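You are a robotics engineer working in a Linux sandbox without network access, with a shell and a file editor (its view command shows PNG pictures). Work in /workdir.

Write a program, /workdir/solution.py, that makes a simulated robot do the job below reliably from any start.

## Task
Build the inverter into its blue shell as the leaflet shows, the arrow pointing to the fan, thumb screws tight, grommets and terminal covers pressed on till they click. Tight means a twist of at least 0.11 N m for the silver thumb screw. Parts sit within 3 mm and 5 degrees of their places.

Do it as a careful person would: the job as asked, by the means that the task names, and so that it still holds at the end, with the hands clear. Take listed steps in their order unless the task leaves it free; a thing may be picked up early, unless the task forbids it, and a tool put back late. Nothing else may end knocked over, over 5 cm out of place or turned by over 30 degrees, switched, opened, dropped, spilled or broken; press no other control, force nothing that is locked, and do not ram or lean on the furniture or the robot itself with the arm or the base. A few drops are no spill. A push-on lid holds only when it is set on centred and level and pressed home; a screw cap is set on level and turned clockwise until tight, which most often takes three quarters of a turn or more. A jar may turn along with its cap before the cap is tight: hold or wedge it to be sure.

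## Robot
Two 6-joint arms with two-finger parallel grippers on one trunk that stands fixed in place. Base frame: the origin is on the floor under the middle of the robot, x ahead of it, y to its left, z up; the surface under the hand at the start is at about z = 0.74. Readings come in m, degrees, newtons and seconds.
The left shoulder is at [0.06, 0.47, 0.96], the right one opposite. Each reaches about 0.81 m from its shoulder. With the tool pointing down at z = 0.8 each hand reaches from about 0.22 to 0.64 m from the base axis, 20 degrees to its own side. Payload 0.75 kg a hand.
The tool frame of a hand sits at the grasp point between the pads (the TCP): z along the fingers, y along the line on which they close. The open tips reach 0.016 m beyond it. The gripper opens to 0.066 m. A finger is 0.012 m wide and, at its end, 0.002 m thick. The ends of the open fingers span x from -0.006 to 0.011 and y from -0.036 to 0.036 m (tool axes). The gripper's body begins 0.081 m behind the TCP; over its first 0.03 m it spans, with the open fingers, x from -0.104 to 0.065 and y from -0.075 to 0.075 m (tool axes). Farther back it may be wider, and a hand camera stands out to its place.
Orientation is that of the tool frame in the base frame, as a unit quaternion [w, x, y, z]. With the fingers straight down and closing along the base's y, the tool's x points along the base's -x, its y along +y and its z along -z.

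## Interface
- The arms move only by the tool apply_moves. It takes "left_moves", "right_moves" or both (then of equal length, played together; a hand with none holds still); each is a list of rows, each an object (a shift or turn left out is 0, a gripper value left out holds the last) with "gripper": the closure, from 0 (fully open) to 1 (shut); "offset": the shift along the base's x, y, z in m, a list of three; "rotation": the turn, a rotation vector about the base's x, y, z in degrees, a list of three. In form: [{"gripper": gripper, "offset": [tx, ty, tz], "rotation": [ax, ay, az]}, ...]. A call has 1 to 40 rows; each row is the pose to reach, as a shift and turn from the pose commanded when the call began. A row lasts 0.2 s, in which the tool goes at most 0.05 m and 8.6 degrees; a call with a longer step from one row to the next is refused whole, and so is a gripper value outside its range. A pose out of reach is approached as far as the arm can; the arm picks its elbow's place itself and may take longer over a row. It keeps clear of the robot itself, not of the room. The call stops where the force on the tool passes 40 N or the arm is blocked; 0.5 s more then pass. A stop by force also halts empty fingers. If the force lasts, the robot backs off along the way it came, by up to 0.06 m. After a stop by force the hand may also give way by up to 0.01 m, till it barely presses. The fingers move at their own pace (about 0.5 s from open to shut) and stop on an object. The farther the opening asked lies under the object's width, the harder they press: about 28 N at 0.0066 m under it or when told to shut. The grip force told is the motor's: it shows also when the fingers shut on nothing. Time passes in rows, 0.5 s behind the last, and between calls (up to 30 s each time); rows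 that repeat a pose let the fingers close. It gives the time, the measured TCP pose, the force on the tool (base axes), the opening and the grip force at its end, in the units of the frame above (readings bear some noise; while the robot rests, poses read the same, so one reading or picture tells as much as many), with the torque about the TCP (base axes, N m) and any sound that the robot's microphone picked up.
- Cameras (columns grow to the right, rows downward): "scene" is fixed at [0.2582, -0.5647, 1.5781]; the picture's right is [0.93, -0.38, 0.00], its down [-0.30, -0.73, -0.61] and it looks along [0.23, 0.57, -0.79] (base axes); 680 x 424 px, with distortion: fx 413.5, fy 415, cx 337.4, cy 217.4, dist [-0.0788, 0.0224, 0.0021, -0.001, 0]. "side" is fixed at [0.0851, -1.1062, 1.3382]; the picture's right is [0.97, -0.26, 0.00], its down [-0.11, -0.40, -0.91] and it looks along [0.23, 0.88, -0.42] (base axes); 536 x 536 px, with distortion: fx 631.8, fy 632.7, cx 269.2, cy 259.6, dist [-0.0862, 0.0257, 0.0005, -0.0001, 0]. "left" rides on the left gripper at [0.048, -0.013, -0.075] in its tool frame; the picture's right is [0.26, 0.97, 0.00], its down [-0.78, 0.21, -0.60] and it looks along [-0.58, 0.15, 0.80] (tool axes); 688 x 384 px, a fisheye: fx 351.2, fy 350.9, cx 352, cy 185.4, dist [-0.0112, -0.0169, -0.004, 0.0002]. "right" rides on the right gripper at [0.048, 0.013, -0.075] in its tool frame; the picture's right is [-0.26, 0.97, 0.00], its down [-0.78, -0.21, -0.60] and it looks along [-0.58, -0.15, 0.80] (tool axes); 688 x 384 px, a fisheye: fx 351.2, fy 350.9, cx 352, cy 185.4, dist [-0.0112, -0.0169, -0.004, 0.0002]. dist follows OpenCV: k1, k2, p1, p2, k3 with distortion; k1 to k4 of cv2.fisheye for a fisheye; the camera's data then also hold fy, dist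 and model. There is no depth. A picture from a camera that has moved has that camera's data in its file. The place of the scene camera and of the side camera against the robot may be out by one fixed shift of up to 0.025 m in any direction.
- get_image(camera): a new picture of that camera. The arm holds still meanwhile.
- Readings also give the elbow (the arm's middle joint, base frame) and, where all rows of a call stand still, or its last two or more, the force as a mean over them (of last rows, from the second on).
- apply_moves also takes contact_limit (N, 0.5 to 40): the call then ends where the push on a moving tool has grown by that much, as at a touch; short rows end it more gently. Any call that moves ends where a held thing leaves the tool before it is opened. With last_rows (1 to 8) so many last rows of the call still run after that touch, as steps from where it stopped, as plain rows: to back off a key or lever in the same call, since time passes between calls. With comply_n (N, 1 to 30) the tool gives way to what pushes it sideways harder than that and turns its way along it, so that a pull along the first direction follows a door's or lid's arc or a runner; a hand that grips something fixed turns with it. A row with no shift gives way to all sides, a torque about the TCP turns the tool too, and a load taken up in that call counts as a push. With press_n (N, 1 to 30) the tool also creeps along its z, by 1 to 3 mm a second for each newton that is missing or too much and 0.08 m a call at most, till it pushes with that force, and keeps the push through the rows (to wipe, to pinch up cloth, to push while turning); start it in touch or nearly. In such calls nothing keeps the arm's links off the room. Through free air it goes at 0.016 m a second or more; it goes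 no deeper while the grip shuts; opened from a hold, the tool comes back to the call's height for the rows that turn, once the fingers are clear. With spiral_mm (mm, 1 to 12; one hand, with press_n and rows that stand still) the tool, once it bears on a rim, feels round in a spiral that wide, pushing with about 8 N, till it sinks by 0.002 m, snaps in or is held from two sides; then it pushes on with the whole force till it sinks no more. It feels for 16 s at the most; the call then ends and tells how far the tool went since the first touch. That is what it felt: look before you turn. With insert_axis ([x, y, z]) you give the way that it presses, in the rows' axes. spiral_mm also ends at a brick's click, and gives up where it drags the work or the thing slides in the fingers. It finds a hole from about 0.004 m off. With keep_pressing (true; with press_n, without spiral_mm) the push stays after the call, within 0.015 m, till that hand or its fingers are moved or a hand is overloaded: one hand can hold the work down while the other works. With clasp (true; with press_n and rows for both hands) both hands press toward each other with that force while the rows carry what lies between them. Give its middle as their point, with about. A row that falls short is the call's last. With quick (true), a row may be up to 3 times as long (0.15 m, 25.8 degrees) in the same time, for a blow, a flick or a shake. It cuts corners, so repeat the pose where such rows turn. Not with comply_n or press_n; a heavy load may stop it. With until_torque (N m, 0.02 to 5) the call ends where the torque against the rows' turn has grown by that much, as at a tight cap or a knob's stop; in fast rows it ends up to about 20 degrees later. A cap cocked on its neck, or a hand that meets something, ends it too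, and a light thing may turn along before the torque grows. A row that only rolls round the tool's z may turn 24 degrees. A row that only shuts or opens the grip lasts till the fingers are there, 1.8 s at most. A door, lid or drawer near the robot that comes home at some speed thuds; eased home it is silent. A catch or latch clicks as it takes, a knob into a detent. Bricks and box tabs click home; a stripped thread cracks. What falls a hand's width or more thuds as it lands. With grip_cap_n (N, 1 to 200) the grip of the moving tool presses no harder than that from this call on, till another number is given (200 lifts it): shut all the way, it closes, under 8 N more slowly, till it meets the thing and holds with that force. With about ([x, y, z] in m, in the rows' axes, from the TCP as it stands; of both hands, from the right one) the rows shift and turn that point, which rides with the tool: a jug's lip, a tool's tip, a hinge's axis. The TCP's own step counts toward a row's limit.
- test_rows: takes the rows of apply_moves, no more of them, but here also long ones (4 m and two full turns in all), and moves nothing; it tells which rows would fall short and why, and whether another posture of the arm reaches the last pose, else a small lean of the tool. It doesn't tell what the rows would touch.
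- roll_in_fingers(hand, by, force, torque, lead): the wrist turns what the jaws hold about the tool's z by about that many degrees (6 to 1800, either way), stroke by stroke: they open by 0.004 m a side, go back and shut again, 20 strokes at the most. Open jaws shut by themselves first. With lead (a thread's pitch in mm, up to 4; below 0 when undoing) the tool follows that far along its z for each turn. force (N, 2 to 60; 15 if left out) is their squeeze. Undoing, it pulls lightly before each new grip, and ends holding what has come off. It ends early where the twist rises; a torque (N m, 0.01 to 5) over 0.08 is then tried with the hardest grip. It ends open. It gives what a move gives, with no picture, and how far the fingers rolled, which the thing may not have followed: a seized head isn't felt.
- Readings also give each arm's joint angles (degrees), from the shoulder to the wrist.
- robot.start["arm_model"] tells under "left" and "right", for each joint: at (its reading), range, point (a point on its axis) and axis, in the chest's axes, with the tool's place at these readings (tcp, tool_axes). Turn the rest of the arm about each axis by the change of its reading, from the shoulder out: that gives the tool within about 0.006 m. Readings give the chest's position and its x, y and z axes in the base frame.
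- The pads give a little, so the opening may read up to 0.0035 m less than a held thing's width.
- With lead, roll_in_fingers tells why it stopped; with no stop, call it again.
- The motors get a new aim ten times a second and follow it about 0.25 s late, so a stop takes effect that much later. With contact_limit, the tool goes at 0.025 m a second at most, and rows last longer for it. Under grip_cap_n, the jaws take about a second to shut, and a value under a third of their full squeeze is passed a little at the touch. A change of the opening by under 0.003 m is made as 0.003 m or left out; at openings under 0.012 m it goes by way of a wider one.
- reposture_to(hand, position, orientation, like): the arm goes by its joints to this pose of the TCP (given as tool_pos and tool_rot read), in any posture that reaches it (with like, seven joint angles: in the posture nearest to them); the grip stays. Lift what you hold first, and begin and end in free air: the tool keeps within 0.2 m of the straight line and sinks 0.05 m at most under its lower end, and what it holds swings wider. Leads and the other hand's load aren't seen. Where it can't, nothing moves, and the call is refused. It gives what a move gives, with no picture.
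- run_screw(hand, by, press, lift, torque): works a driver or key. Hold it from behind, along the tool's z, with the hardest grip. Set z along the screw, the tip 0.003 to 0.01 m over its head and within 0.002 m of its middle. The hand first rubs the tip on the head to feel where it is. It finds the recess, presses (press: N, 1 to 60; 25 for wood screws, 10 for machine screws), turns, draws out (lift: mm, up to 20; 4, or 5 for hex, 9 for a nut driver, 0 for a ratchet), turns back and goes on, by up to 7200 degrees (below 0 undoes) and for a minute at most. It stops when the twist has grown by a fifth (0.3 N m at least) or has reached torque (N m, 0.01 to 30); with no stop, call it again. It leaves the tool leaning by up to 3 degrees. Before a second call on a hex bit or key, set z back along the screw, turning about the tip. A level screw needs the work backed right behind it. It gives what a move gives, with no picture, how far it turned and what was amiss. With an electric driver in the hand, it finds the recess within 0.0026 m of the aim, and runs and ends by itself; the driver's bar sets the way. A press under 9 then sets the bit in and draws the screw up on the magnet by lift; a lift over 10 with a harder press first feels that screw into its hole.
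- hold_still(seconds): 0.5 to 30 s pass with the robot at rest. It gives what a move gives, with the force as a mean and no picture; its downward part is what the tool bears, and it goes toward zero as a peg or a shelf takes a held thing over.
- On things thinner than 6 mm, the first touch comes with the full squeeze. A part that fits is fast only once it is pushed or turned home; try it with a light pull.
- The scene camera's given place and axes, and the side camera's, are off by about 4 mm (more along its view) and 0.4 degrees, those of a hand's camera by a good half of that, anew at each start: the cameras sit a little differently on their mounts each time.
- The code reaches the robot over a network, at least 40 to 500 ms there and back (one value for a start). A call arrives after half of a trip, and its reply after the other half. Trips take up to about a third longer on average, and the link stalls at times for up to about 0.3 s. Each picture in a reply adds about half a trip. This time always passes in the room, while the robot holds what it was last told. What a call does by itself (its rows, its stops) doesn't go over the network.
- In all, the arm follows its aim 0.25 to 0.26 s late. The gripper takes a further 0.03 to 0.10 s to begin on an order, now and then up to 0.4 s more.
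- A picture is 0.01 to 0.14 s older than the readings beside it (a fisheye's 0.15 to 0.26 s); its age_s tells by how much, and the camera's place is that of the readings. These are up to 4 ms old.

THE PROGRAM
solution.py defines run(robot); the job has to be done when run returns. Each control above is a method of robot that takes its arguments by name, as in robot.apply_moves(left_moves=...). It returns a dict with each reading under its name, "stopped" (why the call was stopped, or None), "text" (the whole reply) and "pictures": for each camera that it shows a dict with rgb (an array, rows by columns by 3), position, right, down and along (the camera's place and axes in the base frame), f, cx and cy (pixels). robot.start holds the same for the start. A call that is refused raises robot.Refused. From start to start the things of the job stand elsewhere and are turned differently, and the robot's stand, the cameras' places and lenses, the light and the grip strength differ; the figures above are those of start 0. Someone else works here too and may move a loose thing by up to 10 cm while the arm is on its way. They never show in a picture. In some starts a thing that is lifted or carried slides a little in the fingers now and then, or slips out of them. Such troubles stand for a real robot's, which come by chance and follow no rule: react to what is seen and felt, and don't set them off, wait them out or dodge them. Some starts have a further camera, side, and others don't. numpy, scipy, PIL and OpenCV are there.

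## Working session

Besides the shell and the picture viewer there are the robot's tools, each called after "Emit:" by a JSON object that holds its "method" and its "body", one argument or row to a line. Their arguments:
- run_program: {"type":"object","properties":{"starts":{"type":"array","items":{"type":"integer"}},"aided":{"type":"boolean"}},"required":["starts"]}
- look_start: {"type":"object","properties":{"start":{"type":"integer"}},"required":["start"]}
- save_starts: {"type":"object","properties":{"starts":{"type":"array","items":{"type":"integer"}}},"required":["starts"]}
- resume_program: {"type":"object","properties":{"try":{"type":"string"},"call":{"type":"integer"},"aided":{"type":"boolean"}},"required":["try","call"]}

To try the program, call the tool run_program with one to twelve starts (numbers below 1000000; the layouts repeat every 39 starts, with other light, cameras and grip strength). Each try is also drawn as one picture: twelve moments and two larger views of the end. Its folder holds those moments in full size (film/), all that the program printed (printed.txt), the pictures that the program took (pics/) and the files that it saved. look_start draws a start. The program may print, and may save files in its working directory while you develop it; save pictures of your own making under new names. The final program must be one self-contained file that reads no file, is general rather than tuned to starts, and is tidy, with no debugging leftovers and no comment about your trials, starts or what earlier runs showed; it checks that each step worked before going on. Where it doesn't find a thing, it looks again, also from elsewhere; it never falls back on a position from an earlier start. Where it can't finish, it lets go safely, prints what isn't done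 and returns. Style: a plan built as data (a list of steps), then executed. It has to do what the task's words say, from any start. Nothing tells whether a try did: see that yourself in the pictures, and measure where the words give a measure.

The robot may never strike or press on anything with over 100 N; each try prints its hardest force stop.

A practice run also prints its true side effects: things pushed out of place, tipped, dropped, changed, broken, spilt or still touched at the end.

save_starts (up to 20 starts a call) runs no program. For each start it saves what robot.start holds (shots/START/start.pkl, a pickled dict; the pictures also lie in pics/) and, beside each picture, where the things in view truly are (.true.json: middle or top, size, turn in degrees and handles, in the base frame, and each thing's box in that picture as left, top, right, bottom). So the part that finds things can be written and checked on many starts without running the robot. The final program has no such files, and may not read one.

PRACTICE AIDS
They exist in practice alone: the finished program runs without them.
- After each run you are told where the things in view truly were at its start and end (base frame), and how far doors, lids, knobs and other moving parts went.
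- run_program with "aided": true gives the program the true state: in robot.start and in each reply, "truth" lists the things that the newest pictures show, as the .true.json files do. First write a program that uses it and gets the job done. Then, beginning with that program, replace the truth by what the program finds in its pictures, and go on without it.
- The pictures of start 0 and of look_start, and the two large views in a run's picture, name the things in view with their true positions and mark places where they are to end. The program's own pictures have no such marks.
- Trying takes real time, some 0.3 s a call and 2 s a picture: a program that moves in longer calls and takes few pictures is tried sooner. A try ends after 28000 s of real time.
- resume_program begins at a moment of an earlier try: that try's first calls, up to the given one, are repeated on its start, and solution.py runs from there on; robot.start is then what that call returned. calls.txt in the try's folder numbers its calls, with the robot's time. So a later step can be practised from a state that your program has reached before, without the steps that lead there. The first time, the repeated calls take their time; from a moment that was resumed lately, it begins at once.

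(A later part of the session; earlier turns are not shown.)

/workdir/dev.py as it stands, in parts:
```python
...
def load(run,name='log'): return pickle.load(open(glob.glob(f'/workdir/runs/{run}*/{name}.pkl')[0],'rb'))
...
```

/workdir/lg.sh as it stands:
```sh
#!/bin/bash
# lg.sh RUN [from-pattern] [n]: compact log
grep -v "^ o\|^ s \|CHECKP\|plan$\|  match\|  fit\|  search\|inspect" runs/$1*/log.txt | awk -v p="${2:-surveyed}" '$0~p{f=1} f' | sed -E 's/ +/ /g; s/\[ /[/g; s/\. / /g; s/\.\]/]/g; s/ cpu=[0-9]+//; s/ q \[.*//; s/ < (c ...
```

Emit:
{"method": "run_program", "body": {
  "starts": [3,9,27,2,6],
  "aided": true
}}

```text
start 3: the program ran to its end; ended at 1528 s after 800 calls; force stops 1, the hardest at 40 N; side effects: none; picture: runs/032_start3/film.png
truly, at the start (base frame, m): blue lower shell middle [0.501, 0.026, 0.769], turned 30.0 degrees; pale green insulating liner middle [0.475, 0.295, 0.758], turned -90.0 degrees; tested circuit board middle [0.325, 0.265, 0.764], turned -176.0 degrees; pink thermal pad middle [0.559, 0.298, 0.758], turned -78.0 degrees; blue finned upper shell middle [0.356, -0.426, 0.761], turned 63.0 degrees; black fan end middle [0.52, -0.199, 0.771], turned 180.0 degrees; black outlet end middle [0.52, -0.27, 0.77], turned 0.0 degrees; black rubber grommet middle [0.323, -0.156, 0.749], turned -159.0 degrees; silver thumb screw middle [0.588, 0.191, 0.747], turned -175.0 degrees; black rubber grommet middle [0.6, 0.237, 0.749], turned -117.0 degrees; silver thumb screw middle [0.328, -0.22, 0.747], turned 125.0 degrees; black rubber grommet middle [0.397, -0.202, 0.749], turned -3.0 degrees; silver thumb screw middle [0.604, -0.15, 0.747], turned 39.0 degrees; black rubber grommet middle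 [0.516, 0.181, 0.749], turned -179.0 degrees; silver thumb screw middle [0.364, -0.127, 0.747], turned 143.0 degrees; black terminal cover middle [0.67, -0.285, 0.749], turned 90.0 degrees
truly, at the end (base frame, m): blue lower shell middle [0.442, 0.056, 0.769], turned 87.0 degrees; pale green insulating liner middle [0.472, 0.244, 0.757], turned -130.0 degrees; tested circuit board middle [0.325, 0.265, 0.764], turned -176.0 degrees; pink thermal pad middle [0.56, 0.298, 0.758], turned -78.0 degrees; blue finned upper shell middle [0.356, -0.426, 0.761], turned 63.0 degrees; black fan end middle [0.52, -0.199, 0.771], turned 180.0 degrees; black outlet end middle [0.52, -0.27, 0.77], turned 0.0 degrees; black rubber grommet middle [0.5, -0.017, 0.75], turned -81.0 degrees; silver thumb screw middle [0.653, 0.249, 0.751], turned 4.0 degrees; black rubber grommet middle [0.506, 0.123, 0.75], turned 34.0 degrees; silver thumb screw middle [0.328, -0.22, 0.747], turned 125.0 degrees; black rubber grommet middle [0.384, 0.129, 0.75], turned 78.0 degrees; silver thumb screw middle [0.604, -0.15, 0.747], turned 39.0 degrees; black rubber grommet middle [0.378, -0.011, 0.75], turned -88.0 degrees; silver thumb screw middle [0.364, -0.127, 0.747], turned 143.0 degrees; black terminal cover middle [0.67, -0.285, 0.749], turned 90.0 degrees
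Trying again to press the grommets into the flanges: the grommet has not clicked.
Trying again to press the grommets into the flanges: the grommet has not clicked.
Done: press the grommets into the flanges
Trying again to lay the liner in the lower shell: the liner has left the fingers.
Trying again to lay the liner in the lower shell: the liner has left the fingers.
Trying again to lay the liner in the lower shell: the liner has left the fingers.
Trying again to lay the liner in the lower shell: the liner has left the fingers.
Trying again to lay the liner in the lower shell: the liner has left the fingers.
Trying again to lay the liner in the lower shell: the liner has left the fingers.
Giving up: the liner has left the fingers.
Not done: lay the liner in the lower shell
Not done: set the circuit board on the liner
Not done: lay the thermal pad on the heat sink
Not done: slide the fan end in at the arrow's head
Not done: slide the outlet end in
Not done: put the upper shell on
Not done: screw the thumb screws tight
Not done: press the red cover on
Not done: press the black cover on

start 9: the program ran to its end; ended at 1024 s after 462 calls; force stops 0; side effects: none; picture: runs/032_start9/film.png
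truly, at the start (base frame, m): blue lower shell middle [0.41, -0.03, 0.769], turned -90.0 degrees; pale green insulating liner middle [0.425, 0.245, 0.758], turned -90.0 degrees; tested circuit board middle [0.295, 0.281, 0.764], turned 3.0 degrees; pink thermal pad middle [0.51, 0.245, 0.758], turned -90.0 degrees; blue finned upper shell middle [0.302, -0.332, 0.761], turned -84.0 degrees; black fan end middle [0.47, -0.248, 0.771], turned -180.0 degrees; black outlet end middle [0.47, -0.32, 0.77], turned 0.0 degrees; black rubber grommet middle [0.535, -0.065, 0.749], turned 121.0 degrees; silver thumb screw middle [0.367, -0.18, 0.747], turned 47.0 degrees; black rubber grommet middle [0.311, 0.13, 0.749], turned 40.0 degrees; silver thumb screw middle [0.23, -0.097, 0.747], turned 158.0 degrees; black rubber grommet middle [0.21, 0.047, 0.749], turned 29.0 degrees; silver thumb screw middle [0.386, -0.227, 0.747], turned -3.0 degrees; black rubber grommet middle [0.305, -0.095, 0.749], turned 112.0 degrees; silver thumb screw middle [0.448, -0.4, 0.747], turned -94.0 degrees; black terminal cover middle [0.665, -0.213, 0.749], turned -140.0 degrees
truly, at the end (base frame, m): blue lower shell middle [0.412, -0.022, 0.769], turned -90.0 degrees; pale green insulating liner middle [0.415, -0.023, 0.747], turned -90.0 degrees; tested circuit board middle [0.292, 0.282, 0.764], turned 2.0 degrees; pink thermal pad middle [0.51, 0.245, 0.758], turned -90.0 degrees; blue finned upper shell middle [0.302, -0.332, 0.761], turned -84.0 degrees; black fan end middle [0.47, -0.248, 0.771], turned -180.0 degrees; black outlet end middle [0.47, -0.32, 0.77], turned 0.0 degrees; black rubber grommet middle [0.223, 0.003, 0.749], turned -104.0 degrees; silver thumb screw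 middle [0.603, -0.391, 0.747], turned -180.0 degrees; black rubber grommet middle [0.286, 0.157, 0.747], turned 150.0 degrees; silver thumb screw middle [0.23, -0.097, 0.747], turned 158.0 degrees; black rubber grommet middle [0.21, 0.047, 0.749], turned 29.0 degrees; silver thumb screw middle [0.386, -0.227, 0.747], turned -3.0 degrees; black rubber grommet middle [0.305, -0.095, 0.749], turned 112.0 degrees; silver thumb screw middle [0.448, -0.4, 0.747], turned -94.0 degrees; black terminal cover middle [0.665, -0.213, 0.749], turned -140.0 degrees
Done: press the grommets into the flanges
Trying again to lay the liner in the lower shell: the liner has left the fingers.
Trying again to lay the liner in the lower shell: the liner is nowhere to be seen.
Trying again to lay the liner in the lower shell: the liner is nowhere to be seen.
Trying again to lay the liner in the lower shell: the liner is nowhere to be seen.
Trying again to lay the liner in the lower shell: the liner is nowhere to be seen.
Trying again to lay the liner in the lower shell: the liner is nowhere to be seen.
Giving up: the liner is nowhere to be seen.
Not done: lay the liner in the lower shell
Not done: set the circuit board on the liner
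Not done: lay the thermal pad on the heat sink
Not done: slide the fan end in at the arrow's head
Not done: slide the outlet end in
Not done: put the upper shell on
Not done: screw the thumb screws tight
Not done: press the red cover on
Not done: press the black cover on

start 27: the program ran to its end; ended at 1054 s after 579 calls; force stops 0; side effects: none; picture: runs/032_start27/film.png
truly, at the start (base frame, m): blue lower shell middle [0.388, -0.063, 0.769], turned 91.0 degrees; pale green insulating liner middle [0.425, 0.245, 0.758], turned -90.0 degrees; tested circuit board middle [0.298, 0.236, 0.764], turned -19.0 degrees; pink thermal pad middle [0.49, 0.241, 0.745], turned -88.0 degrees; blue finned upper shell middle [0.343, -0.472, 0.761], turned 93.0 degrees; black fan end middle [0.47, -0.249, 0.771], turned 180.0 degrees; black outlet end middle [0.47, -0.32, 0.77], turned 0.0 degrees; black rubber grommet middle [0.54, -0.044, 0.749], turned 99.0 degrees; silver thumb screw middle [0.323, 0.105, 0.747], turned 103.0 degrees; black rubber grommet middle [0.537, 0.005, 0.749], turned -156.0 degrees; silver thumb screw middle [0.258, -0.213, 0.747], turned -85.0 degrees; black rubber grommet middle [0.218, 0.037, 0.749], turned 100.0 degrees; silver thumb screw middle [0.402, 0.094, 0.747], turned -140.0 degrees; black rubber grommet middle [0.21, -0.059, 0.749], turned -29.0 degrees; silver thumb screw middle [0.354, -0.299, 0.747], turned -62.0 degrees; black terminal cover middle [0.659, -0.304, 0.749], turned 76.0 degrees
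truly, at the end (base frame, m): blue lower shell middle [0.387, -0.063, 0.769], turned 91.0 degrees; pale green insulating liner middle [0.425, 0.245, 0.758], turned -90.0 degrees; tested circuit board middle [0.298, 0.236, 0.764], turned -19.0 degrees; pink thermal pad middle [0.49, 0.241, 0.745], turned -88.0 degrees; blue finned upper shell middle [0.388, -0.063, 0.791], turned 91.0 degrees; black fan end middle [0.39, -0.18, 0.771], turned 1.0 degrees; black outlet end middle [0.385, 0.043, 0.77], turned -179.0 degrees; black rubber grommet middle [0.225, 0.002, 0.749], turned -142.0 degrees; silver thumb screw middle [0.323, 0.105, 0.747], turned 103.0 degrees; black rubber grommet middle [0.522, 0.055, 0.749], turned -172.0 degrees; silver thumb screw middle [0.258, -0.213, 0.747], turned -85.0 degrees; black rubber grommet middle [0.218, 0.037, 0.749], turned 100.0 degrees; silver thumb screw middle [0.402, 0.094, 0.747], turned -140.0 degrees; black rubber grommet middle [0.21, -0.059, 0.749], turned -29.0 degrees; silver thumb screw middle [0.354, -0.299, 0.747], turned -62.0 degrees; black terminal cover middle [0.659, -0.304, 0.749], turned 76.0 degrees
Done: press the grommets into the flanges
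Done: lay the liner in the lower shell
Done: set the circuit board on the liner
Done: lay the thermal pad on the heat sink
Done: slide the fan end in at the arrow's head
Trying again to slide the outlet end in: a place is out of the right arm's reach.
Done: slide the outlet end in
Trying again to put the upper shell on: the upper shell does not sit right.
Trying again to put the upper shell on: the upper shell does not sit right.
Trying again to put the upper shell on: the upper shell does not sit right.
Trying again to put the upper shell on: the upper shell does not sit right.
Trying again to put the upper shell on: the upper shell does not sit right.
Trying again to put the upper shell on: the upper shell does not sit right.
Giving up: the upper shell does not sit right.
Not done: put the upper shell on
Not done: screw the thumb screws tight
Not done: press the red cover on
Not done: press the black cover on

start 2: the program ran to its end; ended at 1711 s after 1014 calls; force stops 0; side effects: none; picture: runs/032_start2/film.png
truly, at the start (base frame, m): blue lower shell middle [0.554, 0.019, 0.769], turned 97.0 degrees; pale green insulating liner middle [0.475, 0.295, 0.758], turned -90.0 degrees; tested circuit board middle [0.331, 0.354, 0.764], turned 179.0 degrees; pink thermal pad middle [0.557, 0.293, 0.758], turned -86.0 degrees; blue finned upper shell middle [0.367, -0.339, 0.761], turned -88.0 degrees; black fan end middle [0.52, -0.198, 0.771], turned -180.0 degrees; black outlet end middle [0.52, -0.27, 0.77], turned 0.0 degrees; black rubber grommet middle [0.439, 0.076, 0.749], turned 33.0 degrees; silver thumb screw middle [0.386, 0.107, 0.747], turned 177.0 degrees; black rubber grommet middle [0.514, 0.185, 0.749], turned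 -157.0 degrees; silver thumb screw middle [0.405, -0.182, 0.747], turned -24.0 degrees; black rubber grommet middle [0.422, -0.094, 0.749], turned 115.0 degrees; silver thumb screw middle [0.281, 0.147, 0.747], turned -41.0 degrees; black rubber grommet middle [0.36, 0.198, 0.749], turned 175.0 degrees; silver thumb screw middle [0.417, -0.04, 0.747], turned -16.0 degrees; black terminal cover middle [0.704, -0.251, 0.749], turned -102.0 degrees
truly, at the end (base frame, m): blue lower shell middle [0.45, 0.012, 0.769], turned 95.0 degrees; pale green insulating liner middle [0.475, 0.295, 0.758], turned -90.0 degrees; tested circuit board middle [0.331, 0.354, 0.764], turned 179.0 degrees; pink thermal pad middle [0.557, 0.293, 0.758], turned -86.0 degrees; blue finned upper shell middle [0.45, 0.013, 0.791], turned 95.0 degrees; black fan end middle [0.52, -0.198, 0.771], turned -180.0 degrees; black outlet end middle [0.52, -0.27, 0.77], turned 0.0 degrees; black rubber grommet middle [0.35, 0.025, 0.749], turned 33.0 degrees; silver thumb screw middle [0.479, 0.116, 0.803], turned -42.0 degrees; black rubber grommet middle [0.514, 0.185, 0.749], turned -157.0 degrees; silver thumb screw middle [0.405, -0.182, 0.747], turned -24.0 degrees; black rubber grommet middle [0.301, -0.176, 0.749], turned 116.0 degrees; silver thumb screw middle [0.609, 0.396, 0.747], turned 180.0 degrees; black rubber grommet middle [0.36, 0.198, 0.749], turned 175.0 degrees; silver thumb screw middle [0.404, 0.11, 0.803], turned 142.0 degrees; black terminal cover middle [0.704, -0.251, 0.749], turned -102.0 degrees
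Done: press the grommets into the flanges
Done: lay the liner in the lower shell
Done: set the circuit board on the liner
Done: lay the thermal pad on the heat sink
Done: slide the fan end in at the arrow's head
Done: slide the outlet end in
Trying again to put the upper shell on: the upper shell does not sit right.
Trying again to put the upper shell on: the upper shell does not sit right.
Trying again to put the upper shell on: the upper shell does not sit right.
Trying again to put the upper shell on: the upper shell does not sit right.
Done: put the upper shell on
Trying again to screw the thumb screws tight: the thumb screw is not to be seen in its hole.
Trying again to screw the thumb screws tight: the thumb screw lies otherwise than it seemed.
Trying again to screw the thumb screws tight: a place is out of the left arm's reach.
Trying again to screw the thumb screws tight: a place is out of the left arm's reach.
Trying again to screw the thumb screws tight: a place is out of the left arm's reach.
Trying again to screw the thumb screws tight: a place is out of the left arm's reach.
Trying again to screw the thumb screws tight: a place is out of the left arm's reach.
Trying again to screw the thumb screws tight: a place is out of the left arm's reach.
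Trying again to screw the thumb screws tight: a place is out of the left arm's reach.
Giving up: a place is out of the left arm's reach.
Not done: screw the thumb screws tight
Not done: press the red cover on
Not done: press the black cover on

start 6: the program ran to its end; ended at 1575 s after 885 calls; force stops 0; side effects: none; picture: runs/032_start6/film.png
truly, at the start (base frame, m): blue lower shell middle [0.44, 0.129, 0.769], turned 87.0 degrees; pale green insulating liner middle [0.475, 0.395, 0.758], turned -90.0 degrees; tested circuit board middle [0.35, 0.469, 0.764], turned 6.0 degrees; pink thermal pad middle [0.555, 0.394, 0.758], turned -90.0 degrees; blue finned upper shell middle [0.31, -0.187, 0.761], turned -88.0 degrees; black fan end middle [0.52, -0.099, 0.771], turned 180.0 degrees; black outlet end middle [0.52, -0.17, 0.77], turned 0.0 degrees; black rubber grommet middle [0.309, 0.349, 0.749], turned 127.0 degrees; silver thumb screw middle [0.276, 0.14, 0.747], turned 21.0 degrees; black rubber grommet middle [0.565, 0.231, 0.749], turned -113.0 degrees; silver thumb screw middle [0.288, 0.103, 0.747], turned -54.0 degrees; black rubber grommet middle [0.651, 0.334, 0.749], turned 121.0 degrees; silver thumb screw middle [0.552, 0.12, 0.747], turned -76.0 degrees; black rubber grommet middle [0.579, 0.028, 0.749], turned 72.0 degrees; silver thumb screw middle [0.434, -0.05, 0.747], turned -106.0 degrees; black terminal cover middle [0.393, -0.187, 0.749], turned 63.0 degrees
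truly, at the end (base frame, m): blue lower shell middle [0.468, 0.054, 0.769], turned -166.0 degrees; pale green insulating liner middle [0.475, 0.395, 0.758], turned -90.0 degrees; tested circuit board middle [0.35, 0.469, 0.764], turned 6.0 degrees; pink thermal pad middle [0.555, 0.394, 0.758], turned -90.0 degrees; blue finned upper shell middle [0.468, 0.054, 0.791], turned 13.0 degrees; black fan end middle [0.582, 0.081, 0.771], turned 104.0 degrees; black outlet end middle [0.365, 0.029, 0.77], turned -76.0 degrees; black rubber grommet middle [0.309, 0.349, 0.749], turned 127.0 degrees; silver thumb screw middle [0.276, 0.14, 0.747], turned 21.0 degrees; black rubber grommet middle [0.565, 0.231, 0.749], turned -113.0 degrees; silver thumb screw middle [0.288, 0.103, 0.747], turned -54.0 degrees; black rubber grommet middle [0.651, 0.334, 0.749], turned 121.0 degrees; silver thumb screw middle [0.308, 0.207, 0.755], turned -28.0 degrees; black rubber grommet middle [0.403, -0.102, 0.749], turned 28.0 degrees; silver thumb screw middle [0.434, -0.05, 0.747], turned -106.0 degrees; black terminal cover middle [0.393, -0.187, 0.749], turned 63.0 degrees
Done: press the grommets into the flanges
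Done: lay the liner in the lower shell
Done: set the circuit board on the liner
Done: lay the thermal pad on the heat sink
Trying again to slide the fan end in at the arrow's head: the fan end does not sit right.
Trying again to slide the fan end in at the arrow's head: the fan end does not sit right.
Trying again to slide the fan end in at the arrow's head: the fan end does not go in.
Done: slide the fan end in at the arrow's head
Done: slide the outlet end in
Trying again to put the upper shell on: the upper shell does not sit right.
Trying again to put the upper shell on: the upper shell does not go in.
Trying again to put the upper shell on: the upper shell is not to be seen in its place.
Trying again to put the upper shell on: the upper shell is nowhere to be seen.
Trying again to put the upper shell on: the upper shell is nowhere to be seen.
Trying again to put the upper shell on: the upper shell is nowhere to be seen.
Giving up: the upper shell is nowhere to be seen.
Not done: put the upper shell on
Not done: screw the thumb screws tight
Not done: press the red cover on
Not done: press the black cover on
```

```bash
cd /workdir && cp -r src old/src_ctx8 && W=230 ./lg.sh 032_start3 surveyed 130 | grep -v "^ entered\|inhand"
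```

```text
== t=176 c=74 surveyed low[501 29 770] y31 t0 up[362 -423 761] y64 t0 liner[472 299 759] y91 t1 board[323 266 764] y95 t0 fan[523 -194 771] y-178 t3 out[524 -267 770] y1 t3 rack[523 -240 748] y1 t0 stand[507 299 748] y90 t0 strip[
== t=176 c=74 seek scr3
 -> scr3[650 258 747] y20 t90 true[653 249 751] y4 t180
== t=260 c=120 take gro1[514 185 748] y0 t0 left tilt 0 w 15
 shut 12.9 [-1.9 -1.9 2.4 0.3 -0 0.2] gro1[514 185 748] y0 t0 true[516 181 749] y-179 t0
== t=288 c=132 bring gro1 to seat [409.8 45.9 752.9]
 press 25 6/12:5.3 11/17:4.1 14/19:3.4 14/19:2.6 8/13:2.5 0/16:5.5 False
== t=329 c=161 poke gro1
 !! 349.1 heard: snap | stopped in row 2 (left hand)
 TROUBLE ('the left hand was stopped in row 2 (left hand)',) @ play < spy < push < press < poke < press_home
 press 50 7/16:5.2 11/18:5.1 14/17:5.0 17/18:5.1 23/26:4.8 26/28:4.2 30/34:3.9 0/10:1.4 True
 result gro1 True [-0.1 0.3 0 -0.5 -0.1 0 ] true[414 38 750] y-144 t3 case true[505 22 769] y31 t0
== t=355 c=178 take gro2[325 -155 749] y-0 t0 right tilt 0 w 15
 shut 12.5 [1.1 0 0.1 -0.3 -0.1 0.1] gro2[325 -155 749] y15 t0 true[323 -156 749] y-159 t0
== t=382 c=191 bring gro2 to seat [478.7 -63.4 753.1]
 press 25 3/5:6.7 7/16:5.3 12/14:4.5 17/17:2.4 6/11:2.3 2/10:2.2 False
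== t=409 c=209 poke gro2
 press 50 4/20:4.2 9/10:4.1 13/17:4.1 18/20:4.2 22/29:3.9 20/20:3.8 28/34:3.5 31/34:2.7 35/39:2.4 16/20:2.1 0/18:2.0 False
 result gro2 True [-0.2 0.2 2.6 -0.6 -1.2 0 ] true[476 -67 751] y-137 t5 case true[504 21 769] y31 t0
 TROUBLE ('the grommet has not clicked',) @ press_home
== t=450 c=234 poke gro2
 !! 466.9 heard: snap
 press 50 5/22:1.9 9/15:1.9 14/15:1.9 17/21:1.8 24/31:1.4 13/22:1.4 -1/2:1.5 True
 result gro2 True [-0.7 -0.2 0.1 0.3 -0.5 0 ] true[476 -67 750] y-137 t6 case true[504 21 769] y31 t0
== t=479 c=253 take low[504 25 770] y32 t0 left tilt 0 w 3
 shut 3.0 [-0.2 -0.7 -0.2 -0.3 -0 -0 ] low[505 25 770] y32 t0 true[504 21 769] y31 t0
== t=502 c=263 bring low to bench [440 60 740]
 sunk True [-2 -1.5 0.2 -0 0.4 0.2] F [-3.3 5.3 -5.3] gap 3.0
 result low True [-3 -2.1 0 -0 0 0.4] true[443 54 769] y90 t0 case true[443 54 769] y90 t0
== t=519 c=275 take gro0[598 242 748] y-0 t0 left tilt 0 w 15
 shut 12.9 [-0.7 0.8 0.5 0.4 0.3 0 ] gro0[598 242 748] y-60 t0 true[600 237 749] y-117 t0
== t=540 c=286 bring gro0 to seat [502.7 127.6 752.9]
 press 25 3/3:5.1 9/14:4.2 14/22:2.9 17/19:2.6 9/9:2.7 0/10:2.9 False
== t=578 c=311 poke gro0
 !! 599.9 heard: snap
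 press 50 2/10:5.6 9/9:5.1 15/15:3.8 21/23:3.6 23/23:3.3 27/31:2.6 26/27:1.7 33/36:1.0 19/22:1.1 -0/1:2.6 True
 result gro0 True [-0 0.5 -0 -0.5 -0.1 -0 ] true[507 120 750] y35 t5 case true[444 52 769] y88 t0
== t=611 c=333 take gro3[400 -199 748] y0 t1 right tilt 0 w 15
 shut 12.9 [-0.5 0.5 -0 0.4 0.2 -0.1] gro3[400 -199 748] y-0 t1 true[397 -202 749] y-3 t0
== t=634 c=344 bring gro3 to bench [275 -50 752.7]
 sunk True [-0.8 0.5 -1.2 -0.1 0.1 0.2] F [-2.9 -5.8 -1.3] gap 12.9
 result gro3 True [0 1.4 -0.8 0 -0 0 ] true[273 -50 749] y73 t0 case true[444 52 769] y88 t0
== t=652 c=356 take gro3[274 -50 748] y75 t0 left tilt 0 w 15
 shut 12.9 [0.1 -0.2 0.1 -0.1 0.1 -0 ] gro3[274 -49 748] y75 t0 true[273 -50 749] y73 t0
== t=674 c=366 bring gro3 to seat [384.3 126 752.9]
 press 25 6/14:5.4 9/12:5.0 15/20:5.3 17/20:5.1 8/15:5.2 -3/3:5.1 False
== t=701 c=385 poke gro3
 press 50 2/2:7.0 8/8:5.9 13/13:5.7 18/20:5.0 20/21:4.6 25/27:4.6 28/30:4.3 34/37:3.8 15/15:4.2 -1/8:8.0 False
 result gro3 True [-0.3 0.3 1.5 -1.3 -0.4 -0 ] true[383 129 753] y84 t5 case true[442 56 769] y87 t0
 TROUBLE ('the grommet has not clicked',) @ press_home
== t=741 c=409 poke gro3
 !! 772.5 heard: snap
 press 50 6/11:4.1 10/12:4.0 11/13:4.0 16/18:3.8 17/21:3.6 20/25:3.4 23/30:2.9 24/29:1.6 33/37:1.0 13/13:1.2 -2/6:2.0 True
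 result gro3 True [-0.1 0.5 -0 -0.6 -0 0 ] true[384 129 750] y78 t5 case true[442 56 769] y87 t0
== t=781 c=434 take liner[472 299 759] y91 t0 left tilt 0 w 0.8
 shut 0.0 [-0.1 -0 -0.2 0.1 -0.2 -0 ] liner[472 299 759] y-89 t0 true[475 295 758] y-90 t0
== t=799 c=442 bring liner to seat [442 57.3 743.3]
 TROUBLE ('the liner has left the fingers',) @ check_load < look < approach < insert < lay_liner
== t=816 c=447 seek liner
 -> liner[471 258 758] y46 t0 true[472 251 758] y-135 t9
== t=899 c=492 take liner[471 258 758] y46 t0 left tilt 0 w 0.8
 shut 0.0 [-1.1 0.9 0.3 0.1 0.1 -0 ] liner[471 257 758] y-134 t1 true[472 251 758] y-135 t9
== t=916 c=500 bring liner to seat [441.8 58.8 743.3]
 TROUBLE ('the liner has left the fingers',) @ check_load < look < approach < insert < lay_liner
== t=932 c=505 seek liner
 -> liner[472 255 757] y48 t0 true[473 248 757] y-133 t9
== t=1015 c=550 take liner[472 255 757] y48 t0 left tilt 0 w 0.8
 shut 0.0 [-0.6 -0.6 0.1 0.2 0.2 0.5] liner[472 255 757] y-132 t1 true[473 248 757] y-133 t9
== t=1033 c=559 bring liner to seat [441.8 59 743.4]
 TROUBLE ('the liner has left the fingers',) @ check_load < look < approach < insert < lay_liner
== t=1050 c=564 seek liner
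 -> liner[471 255 758] y49 t0 true[472 248 757] y-132 t9
== t=1137 c=609 take liner[471 255 758] y49 t0 left tilt 0 w 0.8
 shut 0.0 [0.6 0.8 0.4 0.2 0.1 -0.3] liner[471 255 758] y-131 t1 true[472 248 757] y-132 t9
== t=1158 c=621 bring liner to seat [441.9 59 743.4]
 TROUBLE ('the liner has left the fingers',) @ check_load < look < approach < insert < lay_liner
== t=1174 c=626 seek liner
 -> liner[471 255 757] y49 t0 true[472 248 757] y-132 t9
== t=1261 c=671 take liner[471 255 757] y49 t0 left tilt 0 w 0.8
 shut 0.0 [-1.2 0.9 0.2 0.6 0.3 -0.2] liner[471 255 758] y-131 t1 true[472 248 757] y-132 t9
== t=1280 c=681 bring liner to seat [441.9 59.1 743.4]
 TROUBLE ('the liner has left the fingers',) @ check_load < look < approach < insert < lay_liner
== t=1297 c=686 seek liner
 -> liner[470 255 757] y49 t0 true[471 248 757] y-132 t9
== t=1384 c=731 take liner[470 255 757] y49 t0 left tilt 0 w 0.8
 shut 0.0 [0.1 0.7 0.4 0.2 -0.1 -0 ] liner[470 255 757] y-131 t0 true[471 248 757] y-132 t9
== t=1403 c=741 bring liner to seat [441.9 59.1 743.5]
 TROUBLE ('the liner has left the fingers',) @ check_load < look < approach < insert < lay_liner
== t=1420 c=746 seek liner
 -> liner[470 255 757] y49 t0 true[471 248 757] y-132 t9
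== t=1508 c=791 take liner[470 255 757] y49 t0 left tilt 0 w 0.8
 shut 0.0 [-0.2 -0.9 0.1 -0.2 0.1 0.1] liner[470 255 758] y-131 t1 true[471 248 757] y-132 t9
 TROUBLE ('the liner has left the fingers',) @ check_load < pick < fetch
== t=1528 c=800 end
```

```bash
cd /workdir && cat > tr.py <<'E'
import pickle,sys,glob
run,key=sys.argv[1:3]; a,b=(int(x) for x in sys.argv[3:5]) if len(sys.argv)>3 else (0,9999)
last=None
for f in sorted(glob.glob(f'runs/{run}*/o*.pkl')):
    n=int(f.split('/')[-1][1:-4])
    if not a<=n<=b: continue
    d=pickle.load(open(f,'rb')); s=' '.join(f"{[round(c*1e3) for c in x['centre']]}y{x['yaw']:.0f}t{x['tilt']}" for x in d['truth'] if key in x['name']).replace(', ',',')
    if s!=last and s: print(n,round(d['time']),s)
    last=s
E
python tr.py 032_start3 grommet 75 400 | tail -4; grep -h "result gro" runs/029*/log.txt | cut -c1-150; awk '/t=781/{f=1} f' runs/032_start3/log.txt | head -22 | cut -c1-170;  awk '/take liner/{f=1} f' runs/032_start9/log.txt | head -32 | cut -c1-170
```

```text
107 685 [503,-20,750]y-80t3 [507,120,750]y35t4 [386,123,761]y87t1 [381,-16,750]y-87t1
108 706 [500,-17,750]y-81t3 [506,123,750]y34t4 [384,128,755]y86t2 [378,-11,750]y-88t1
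110 732 [500,-17,750]y-81t2 [506,123,750]y34t3 [383,129,753]y84t5 [378,-11,750]y-88t1
114 781 [500,-17,750]y-81t2 [506,123,750]y34t3 [384,129,750]y78t5 [378,-11,750]y-88t1
  result gro1 True [ 0.08  1.03  5.14 -0.25  0.12  0.34] true[408.  42. 754.] y-146.0 t6 case true[500.  25. 769.] y31.0 t0
  result gro2 True [ 3.04  0.32  2.23 -0.04 -0.11 -0.14] true[473. -63. 749.] y-139.0 t1 case true[501.  26. 769.] y31.0 t0
  result gro3 True [ 0.39  0.61 -0.99 -0.03  0.19  0.  ] true[ 398. -201.  749.] y-13.0 t0 case true[498.  17. 769.] y28.0 t0
  result gro3 True [ 0.16  1.03  0.23 -0.06  0.09  0.  ] true[ 398. -200.  749.] y-16.0 t0 case true[498.  16. 769.] y28.0 t0
  result gro3 True [ 0.53  0.35 -0.54 -0.16 -0.09  0.  ] true[ 398. -199.  749.] y-15.0 t0 case true[498.  16. 769.] y28.0 t0
  result gro3 True [-2.44 -0.25  0.16  0.11  0.19  0.  ] true[ 396. -199.  749.] y-15.0 t0 case true[498.  16. 769.] y28.0 t0
  result gro3 True [ 1.3   0.08  0.03 -0.02 -0.06  0.  ] true[ 397. -199.  749.] y-16.0 t0 case true[498.  15. 769.] y28.0 t0
  result gro3 True [-3.48 -0.91  0.14  0.02  0.18  0.  ] true[ 394. -200.  749.] y-16.0 t0 case true[498.  15. 769.] y28.0 t0
  result gro3 True [ 1.55  0.69 -0.31 -0.06 -0.13 -0.  ] true[ 395. -199.  749.] y-16.0 t0 case true[498.  15. 769.] y28.0 t0
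  result gro3 True [ 1.51  3.12  0.2  -0.08 -0.11  0.  ] true[ 397. -196.  749.] y-15.0 t0 case true[498.  15. 769.] y28.0 t0
  result gro0 True [ 0.14  0.13  0.71 -0.09 -0.03  0.06] true[471. -99. 751.] y168.0 t4 case true[410. -30. 769.] y-90.0 t0
  result gro2 True [ 0.91  0.05  5.35 -1.74 -0.31 -0.42] true[348.  44. 754.] y130.0 t1 case true[409. -27. 769.] y-91.0 t0
  result gro3 False [0. 0. 0. 0. 0. 0.] true[215.  72. 747.] y93.0 t90 case true[405. -28. 769.] y-92.0 t0
  result gro2 True [-0.08  0.39  6.31 -0.27 -0.22  0.14] true[349.  40. 755.] y129.0 t0 case true[407. -33. 769.] y-92.0 t0
  result gro2 True [-0.51  0.13  3.01  0.15 -0.04  0.12] true[348.  43. 753.] y130.0 t2 case true[405. -31. 769.] y-93.0 t0
  result gro2 True [ 0.7  -0.16  3.93 -0.26  0.25  0.11] true[350.  43. 753.] y129.0 t2 case true[406. -31. 769.] y-94.0 t0
  result gro2 False [-0.72 -1.25 24.34 -0.   -0.   -0.14] true[351.  42. 758.] y-65.0 t0 case true[407. 110. 769.] y8.0 t0
== t=781 c=434 cpu=80 plan
CHECKPOINT 434 781.0
== t=781 c=434 cpu=81 take liner[472. 299. 759.] y91 t0 left tilt 0 w 0.8 q [ 22.2  40.   86.5  -2.4  53.1 111.8]
 o115 l liner:0.77/0.6 stand:0.76/0.6 pad:0.93/0.6 | board:0.20(268)
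 o116 l liner:0.96/0.6 stand:0.79/0.5 pad:0.84/0.4 | board:0.08(157)
 s n=0 left=0.25 [ 0.  -0.  -0.2  0.1 -0.2 -0. ]
  shut 0.0 [-0.1 -0.  -0.2  0.1 -0.2 -0. ] liner[472. 299. 759.] y-89 t0 true[475. 295. 758.] y-90.0 t0
 o117 l liner:1.00/0.7 board:0.30/1.7 stand:0.82/0.7 pad:0.60/0.5 | 
  inhand 0.0 [-0.1 -0.1 -0.5  0.7  0.5 -0.2]
== t=799 c=442 cpu=82 bring liner to seat [442.   57.3 743.3] q [ 50.2  55.2  57.6   0.9  70.1 -43.7]
 o118 l low:1.00/0.7 strip:0.99/0.7 | liner:0.00(88)
   TROUBLE ('the liner has left the fingers',) @ check_load < look < approach < insert < lay_liner < carry_out < run
 o119 r low:0.80/1.7 strip:0.98/1.1 gro0:0.71/2.0 gro1:0.93/1.6 gro2:0.80/1.8 gro3:0.74/1.9 | 
== t=816 c=447 cpu=83 seek liner
 o120 r low:0.82/0.4 strip:1.00/0.3 gro0:0.70/0.5 gro1:0.80/0.4 gro2:0.76/0.3 gro3:0.76/0.5 | scr1:0.32(156)
  search liner 
 o121 r low:0.79/1.1 strip:0.99/1.2 board:0.52/1.3 gro0:0.83/1.1 gro1:0.88/1.2 gro2:0.95/1.1 gro3:0.68/1.3 | rack:0.00(13) scr1:0.28(140)
  search liner 
 o122 l board:0.34/0.7 | 
 o123 l low:0.78/1.0 strip:0.77/0.6 board:0.32/0.5 stand:0.89/1.0 gro3:0.82/0.8 | 
 o124 l low:0.83/0.6 strip:0.77/0.4 board:0.91/0.6 gro1:0.86/0.6 gro3:0.97/0.6 | 
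 o125 l low:0.79/0.5 strip:0.98/0.4 board:0.58/0.5 gro0:0.97/0.6 gro1:0.74/0.5 | gro2:0.45(33)
== t=375 c=163 cpu=52 take liner[431. 243. 759.] y90 t0 left tilt 15 w 0.8 q [ 27.1  26.3 114.6  23.2  36.2 -81.7]
 o63 l liner:0.66/1.7 low:0.67/1.3 stand:0.90/1.7 pad:0.81/1.8 | board:0.09(201)
 o64 l liner:0.80/0.5 low:0.74/0.7 stand:0.79/0.5 pad:0.88/0.5 | board:0.11(155)
 s n=0 left=0.70 [-0.3  0.7 -0.2 -0.   0.  -0.3]
  shut 0.0 [-0.3  0.2  0.2  0.1  0.1 -0.1] liner[431. 243. 759.] y90 t0 true[425. 245. 758.] y-90.0 t0
 o65 l liner:0.89/1.1 strip:0.91/1.2 stand:0.94/0.7 pad:0.88/0.6 gro3:0.92/1.5 | board:0.12(189)
  inhand 0.0 [ 0.2  0.2 -1.3  0.6  0.2 -0. ]
== t=397 c=172 cpu=53 bring liner to seat [414.1 -31.9 743.1] q [ 52.3  57.1  54.4  15.1  62.5 -43.7]
 o66 l liner:0.75/0.1 low:0.96/1.1 strip:0.93/1.4 scr2:0.68/1.6 gro1:0.96/1.5 | 
 o67 l liner:0.77/0.1 low:0.99/0.4 strip:1.00/0.4 scr2:0.63/0.6 | 
 s n=2 left=0.57 [-0.6 -0.7  2.2  0.1  0.3 -0.2]
 o68 l liner:0.82/0.5 low:0.98/0.1 strip:1.00/0.1 scr2:0.75/0.1 | 
 s n=0 left=0.98 [-1.1 -0.7  1.9  0.4  0.9 -0.8]
  entered 0.008 [ 0.3  0.8  4.6  0.7  0.5 -0.7] F [ 0.  -0.2 -1. ] gap 0.0
 o69 l liner:0.55/2.3 low:0.99/0.1 strip:0.98/0.2 scr2:0.63/0.2 | gro1:0.55(22)
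  sunk False [-0.5 -1.   3.7 -1.   0.   0.5] F [ 2.2 -3.8 -0.7] gap 0.0
 o70 l liner:0.91/2.6 low:0.99/0.2 strip:1.00/0.2 scr2:0.59/0.3 | 
 s n=2 left=0.77 [-0.8 -0.3  3.4 -0.3 -0.1 -0.2]
 o71 l liner:0.91/0.2 low:0.98/0.1 strip:0.99/0.2 scr2:0.60/0.3 | 
 s n=0 left=0.69 [-0.8 -0.4  3.3 -0.5 -0.1 -0.2]
  entered 0.008 [ 0.2  0.7  7.4 -0.2 -0.6 -0.2] F [-5.9  8.4 -0.1] gap 0.0
 o72 l low:0.99/0.2 strip:0.98/0.2 scr2:0.63/0.3 | liner:0.27(108)
   TROUBLE ('the liner has left the fingers',) @ check_load < look < sink < insert < lay_liner < carry_out < run
 o73 r low:0.84/7.9 strip:1.00/0.9 up:0.93/0.9 gro1:0.90/0.6 | 
== t=440 c=194 cpu=56 seek liner
 o74 r low:0.86/0.4 strip:1.00/0.3 up:0.89/0.7 scr1:0.59/0.6 scr2:0.72/0.4 gro1:0.90/0.4 | 
  search liner 
 o75 l low:0.86/0.8 strip:0.97/1.4 gro0:0.81/1.3 gro1:0.99/1.4 gro2:0.93/1.5 | 
  search liner 
 o76 l board:0.26/1.3 stand:0.68/1.5 | 
 o77 l low:0.67/0.8 strip:0.84/0.7 stand:0.89/0.8 pad:0.98/0.8 gro3:0.94/0.7 | board:0.20(468)
 o78 l low:0.90/1.6 strip:1.00/1.9 scr2:0.52/2.1 gro0:0.98/1.9 gro1:0.98/2.0 gro2:0.98/1.9 | 
```

```bash
cd /workdir && awk '/t=899/{f=1} f' runs/032_start3/log.txt | head -12 | cut -c1-170; python tr.py 032_start3 liner 114 175 | head -12; cat see.py | head -30; python see.py 032_start3 116 117 141 142 z=1
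```

```text
== t=899 c=492 cpu=90 plan
CHECKPOINT 492 899.0
== t=899 c=492 cpu=91 take liner[471. 258. 758.] y46 t0 left tilt 0 w 0.8 q [29.5 43.  80.7 -2.4 55.5 74.4]
 o141 l liner:0.86/0.9 board:0.33/1.2 pad:0.67/0.7 | stand:0.19(37)
 o142 l liner:0.83/0.3 stand:0.76/0.3 pad:0.57/0.3 | board:0.12(95)
 s n=0 left=0.51 [-0.5  0.3 -0.3  0.   0.1 -0.4]
  shut 0.0 [-1.1  0.9  0.3  0.1  0.1 -0. ] liner[471. 257. 758.] y-134 t1 true[472. 251. 758.] y-135.0 t9
 o143 l liner:0.54/1.2 board:0.41/0.8 | 
  inhand 0.0 [ 2.1  0.6 -0.3 -0.5  0.5  1.7]
== t=916 c=500 cpu=91 bring liner to seat [441.8  58.8 743.3] q [ 49.8  56.   56.    2.1  71.8 -46.3]
 o144 l low:0.97/0.4 strip:0.94/0.6 | liner:0.00(100)
   TROUBLE ('the liner has left the fingers',) @ check_load < look < approach < insert < lay_liner < carry_out < run
114 781 [475,295,758]y-90t0
117 799 [475,295,787]y-90t1
118 807 [472,251,758]y-135t9
143 916 [473,248,757]y-133t9
169 1033 [472,248,757]y-132t9
"""see.py RUN n n n ... [z=scale] [c=x0,y0,x1,y1] [b] -> v/see.png"""
from dev import *
a=sys.argv[2:]; opt=dict(x.split('=') for x in a if '=' in x); z=float(opt.get('z',1)); ims=[]; run=sys.argv[1]
for x in a:
    if ':' in x: run,x=x.split(':')
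    if not x.isdigit(): continue
    v=ob(run,int(x)); im=drawn(v,z,'b' in a)
    if 'c' in opt: x0,y0,x1,y1=[int(float(c)*z) for c in opt['c'].split(',')]; im=np.ascontiguousarray(im[y0:y1,x0:x1])
    cv2.putText(im,f'{v.n} {v.note[:24]}',(4,14),0,.45,(255,255,255),1); ims.append(im)
k=max(1,min(len(ims),1500//ims[0].shape[1])); ims+=[ims[0]*0]*(-len(ims)%k); cv2.imwrite('v/see.png',np.vstack([np.hstack(ims[i:i+k]) for i in range(0,len(ims),k)]))
```

View /workdir/v/see.png

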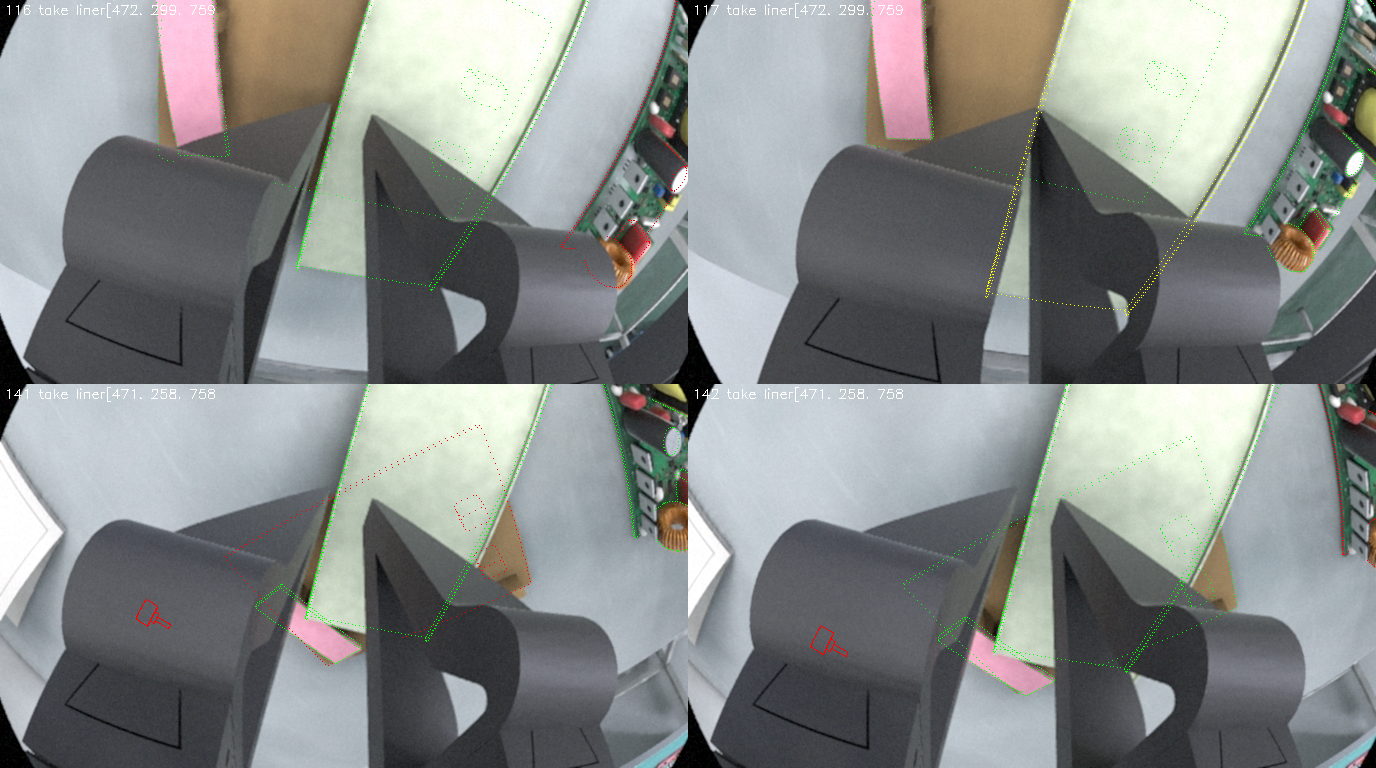

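```bash
cd /workdir && W=190 ./lg.sh 032_start27 "take fan" 75 | grep -v "^ inhand xx"
```

```text
== t=242 c=113 take fan[468 -253 771] y180 t3 right tilt 10 w 16.6
 shut 15.1 [0.7 0.1 0.4 -0.4 -0.4 0.1] fan[468 -253 771] y180 t3 true[470 -249 771] y180 t88
 inhand 15.1 [-1.9 0.6 -1 1.8 1.3 0 ]
== t=263 c=123 bring fan to seat [389.3 -179.4 743.3]
 entered 0.0266 [0.1 -0.8 25.3 0.1 0.3 0.1] F [-0.1 1.2 -0.8] gap 15.1
 sunk True [-0.4 0.3 -0.4 -0.1 -0.1 0.1] F [-0.4 -1.9 -0.6] gap 15.1
 result fan True [-0.6 0.6 -0 -0.7 0 -0.3] true[390 -181 771] y1 t88 case true[388 -64 769] y91 t0
== t=300 c=143 take out[468 -325 770] y-0 t3 right tilt 10 w 24.1
 shut 23.5 [-1.1 0 0.8 0.3 -0 0.3] out[468 -325 770] y-1 t3 true[470 -320 770] y0 t87
 inhand 23.5 [-1.4 -0.1 -0.1 -0.2 0.3 -0.5]
== t=322 c=152 bring out to seat [386.8 45.5 743.1]
 entered 0.0266 [-2 -3.3 30.7 -0.8 0.7 -0.1] F [-7.6 -12.7 -0.5] gap 23.5
 sunk False [0.1 -0.2 3.3 -0.5 0.3 0.2] F [-5.7 -8.9 -0.6] gap 23.5
 entered 0.0266 [-2.2 -3.1 31.4 -1.7 0 -0.4] F [-9.7 -17.4 -1 ] gap 23.5
 sunk False [-0.6 -4.6 23 -1.1 0.5 -0.2] F [5.5 12.8 3.3] gap 23.5
 entered 0.0266 [0.6 0.4 24.2 -1.5 -0.3 -0.2] F [-4.9 -6.7 -1.3] gap 23.5
 TROUBLE ("a place is out of the right arm's reach",) @ reach < line < glide < sink < insert < set_in
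== t=441 c=223 bring out to bench [467.7 -332.9 743.3]
 entered 0.013 [1.1 1.2 15.3 -0.4 -0.4 0.3] F [-10.1 -3.4 1 ] gap 23.5
 sunk False [3.1 3.9 8.9 0.6 -1 -0.2] F [-1.8 2.6 13.4] gap 23.5
 entered 0.013 [-0.1 -0.1 10.4 -0.2 -1.6 -0.2] F [-2.9 -1.2 -1.5] gap 23.5
 sunk True [0.5 -0.1 0.9 -0.3 -0.2 -0.4] F [-6.4 -2.1 2.1] gap 23.5
 result out True [0.2 -0.4 0.6 -0.5 0.9 -0.3] true[470 -320 770] y0 t87 case true[388 -63 769] y91 t0
== t=503 c=256 take out[468 -325 771] y-1 t3 right tilt 10 w 24.1
 shut 23.5 [1 -0.2 0.4 -0 -0.2 0.2] out[468 -325 771] y-1 t4 true[470 -320 770] y0 t87
 inhand 23.5 [1.6 0 -0.2 0.2 -1.2 0.1]
== t=518 c=264 bring out to seat [387.2 45.8 742.7]
 entered 0.0266 [-0.4 -0.1 24.2 0.6 -0.3 0 ] F [-2.2 -1.4 -2 ] gap 23.5
 sunk False [-1.5 -1 23.8 -0.3 0.3 -0.1] F [1.7 4.9 3.2] gap 23.5
 entered 0.0266 [0.8 0.6 24.5 0.3 -0.9 -0.1] F [1.6 4.5 0.5] gap 23.5
 sunk True [-0.8 -0.5 1.3 -0.3 0.1 -0.1] F [-1.9 -3.4 -0.9] gap 23.5
 result out True [-1.1 0.6 1.4 -0.8 0.4 -0.1] true[387 43 770] y-179 t88 case true[389 -62 769] y91 t0
== t=573 c=296 take up[341 -476 761] y93 t0 right tilt 0 w 41.6
 shut 41.6 [-0.6 -0.2 0.3 0.1 0.1 -0 ] up[341 -476 761] y93 t0 true[343 -472 761] y93 t0
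 inhand 41.6 [-0.3 0 -0.5 0 -0 0 ]
== t=590 c=304 bring up to seat [389 -66.6 769.9]
 entered 0.029 [-0.6 0 24.6 1 0.2 0.1] F [3.9 4.9 -2.8] gap 41.6
 sunk False [2.9 -1.5 15.1 -0.5 -0.8 -0 ] F [3.1 4.2 6.7] gap 41.6
 entered 0.029 [-2.4 1.1 23.6 0.9 0.6 0 ] F [1.2 1.8 -4.5] gap 41.6
 sunk True [1.2 -1.1 1.4 -0.1 -0 -0.1] F [2.9 3 -0.9] gap 41.6
 result up True [1.3 -1.2 1.9 0.2 0.7 0.1] true[390 -61 791] y91 t0 case true[389 -62 769] y91 t0
 TROUBLE ('the upper shell does not sit right',) @ check_fit < check_lid
== t=654 c=341 take up[390 -65 792] y91 t1 right tilt 0 w 41.6
 shut 41.6 [0.1 0.2 -0.2 -0.2 0.1 -0.1] up[389 -65 792] y90 t1 true[390 -61 791] y91 t0
 inhand 41.6 [0.3 -0.2 -0.8 -0.5 -0.5 0.2]
== t=672 c=351 bring up to seat [388.8 -66.5 769.9]
 entered 0.029 [-1.6 -0.6 27 0.1 0.4 0.2] F [6.5 7 -1.2] gap 41.6
 sunk True [1.1 -1.2 1.2 -0.5 -0.4 0.1] F [1.6 2.6 -2.9] gap 41.6
 result up True [0.6 -1.8 1.7 0.7 0.7 0.5] true[389 -62 791] y91 t0 case true[389 -62 769] y91 t0
 TROUBLE ('the upper shell does not sit right',) @ check_fit < check_lid
== t=710 c=373 take up[391 -66 793] y91 t1 right tilt 0 w 41.6
 shut 41.6 [0.1 -0 -0.4 0.1 -0.1 -0.2] up[389 -66 793] y90 t1 true[389 -62 791] y91 t0
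 inhand 41.6 [0.6 0 -1.1 -0 -1.3 0.3]
== t=724 c=381 bring up to seat [388.8 -66.4 769.9]
 entered 0.029 [1.4 -1.2 28.6 0.1 -0.4 -0.1] F [1.9 2.8 -0.7] gap 41.6
 sunk False [2.7 -2.7 25.9 -0.5 -0.8 0.1] F [3.3 2.4 1.6] gap 41.8
 entered 0.029 [-1.4 0.8 25.5 1 -0 0.1] F [-2.9 -4.2 -5 ] gap 41.6
 sunk True [0.6 0.6 1.6 -0.2 -0.2 0 ] F [-7.3 -8.1 -3.4] gap 41.6
 result up True [0.6 -0.3 2.3 0.4 0.6 0.5] true[388 -62 791] y91 t0 case true[388 -62 769] y91 t0
 TROUBLE ('the upper shell does not sit right',) @ check_fit < check_lid
== t=800 c=429 take up[389 -66 793] y91 t1 right tilt 0 w 41.6
 shut 41.6 [-0.1 -0 0.3 -0.1 0.1 -0.3] up[389 -66 793] y91 t1 true[388 -62 791] y91 t0
 inhand 41.6 [0.4 -0.2 -1.5 -0.4 -0.7 0.2]
== t=816 c=438 bring up to seat [388.9 -66.2 770 ]
 entered 0.029 [-1 -0.2 28.6 0.4 0.2 -0 ] F [-2.2 -3 -5.4] gap 41.6
 sunk False [1.1 -3.2 25.6 -0.5 -0.4 0.1] F [1.1 0.3 -0.2] gap 41.8
 entered 0.029 [-1.7 1.1 24.7 1.3 0.5 0.1] F [-1.7 -1 -5.1] gap 41.8
 sunk True [-0.3 -0.4 1.6 -0.2 0.1 0 ] F [1.1 2.2 -2.7] gap 41.8
 result up True [-0.5 -0.2 2.7 -0.2 1 -0.1] true[388 -63 791] y91 t0 case true[388 -62 769] y91 t0
 TROUBLE ('the upper shell does not sit right',) @ check_fit < check_lid
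== t=870 c=470 take up[389 -67 793] y90 t1 right tilt 0 w 41.6
 shut 41.6 [0.4 -0.2 -0.1 -0.2 -0.2 -0 ] up[388 -67 793] y90 t1 true[388 -63 791] y91 t0
 inhand 41.6 [0.9 -0.2 -1.2 -0.4 -0.9 0.1]
== t=886 c=479 bring up to seat [388.6 -66.4 770 ]
 entered 0.029 [-1 0.8 27.2 0.4 0.6 -0 ] F [-2.9 -4 -4.2] gap 41.6
```

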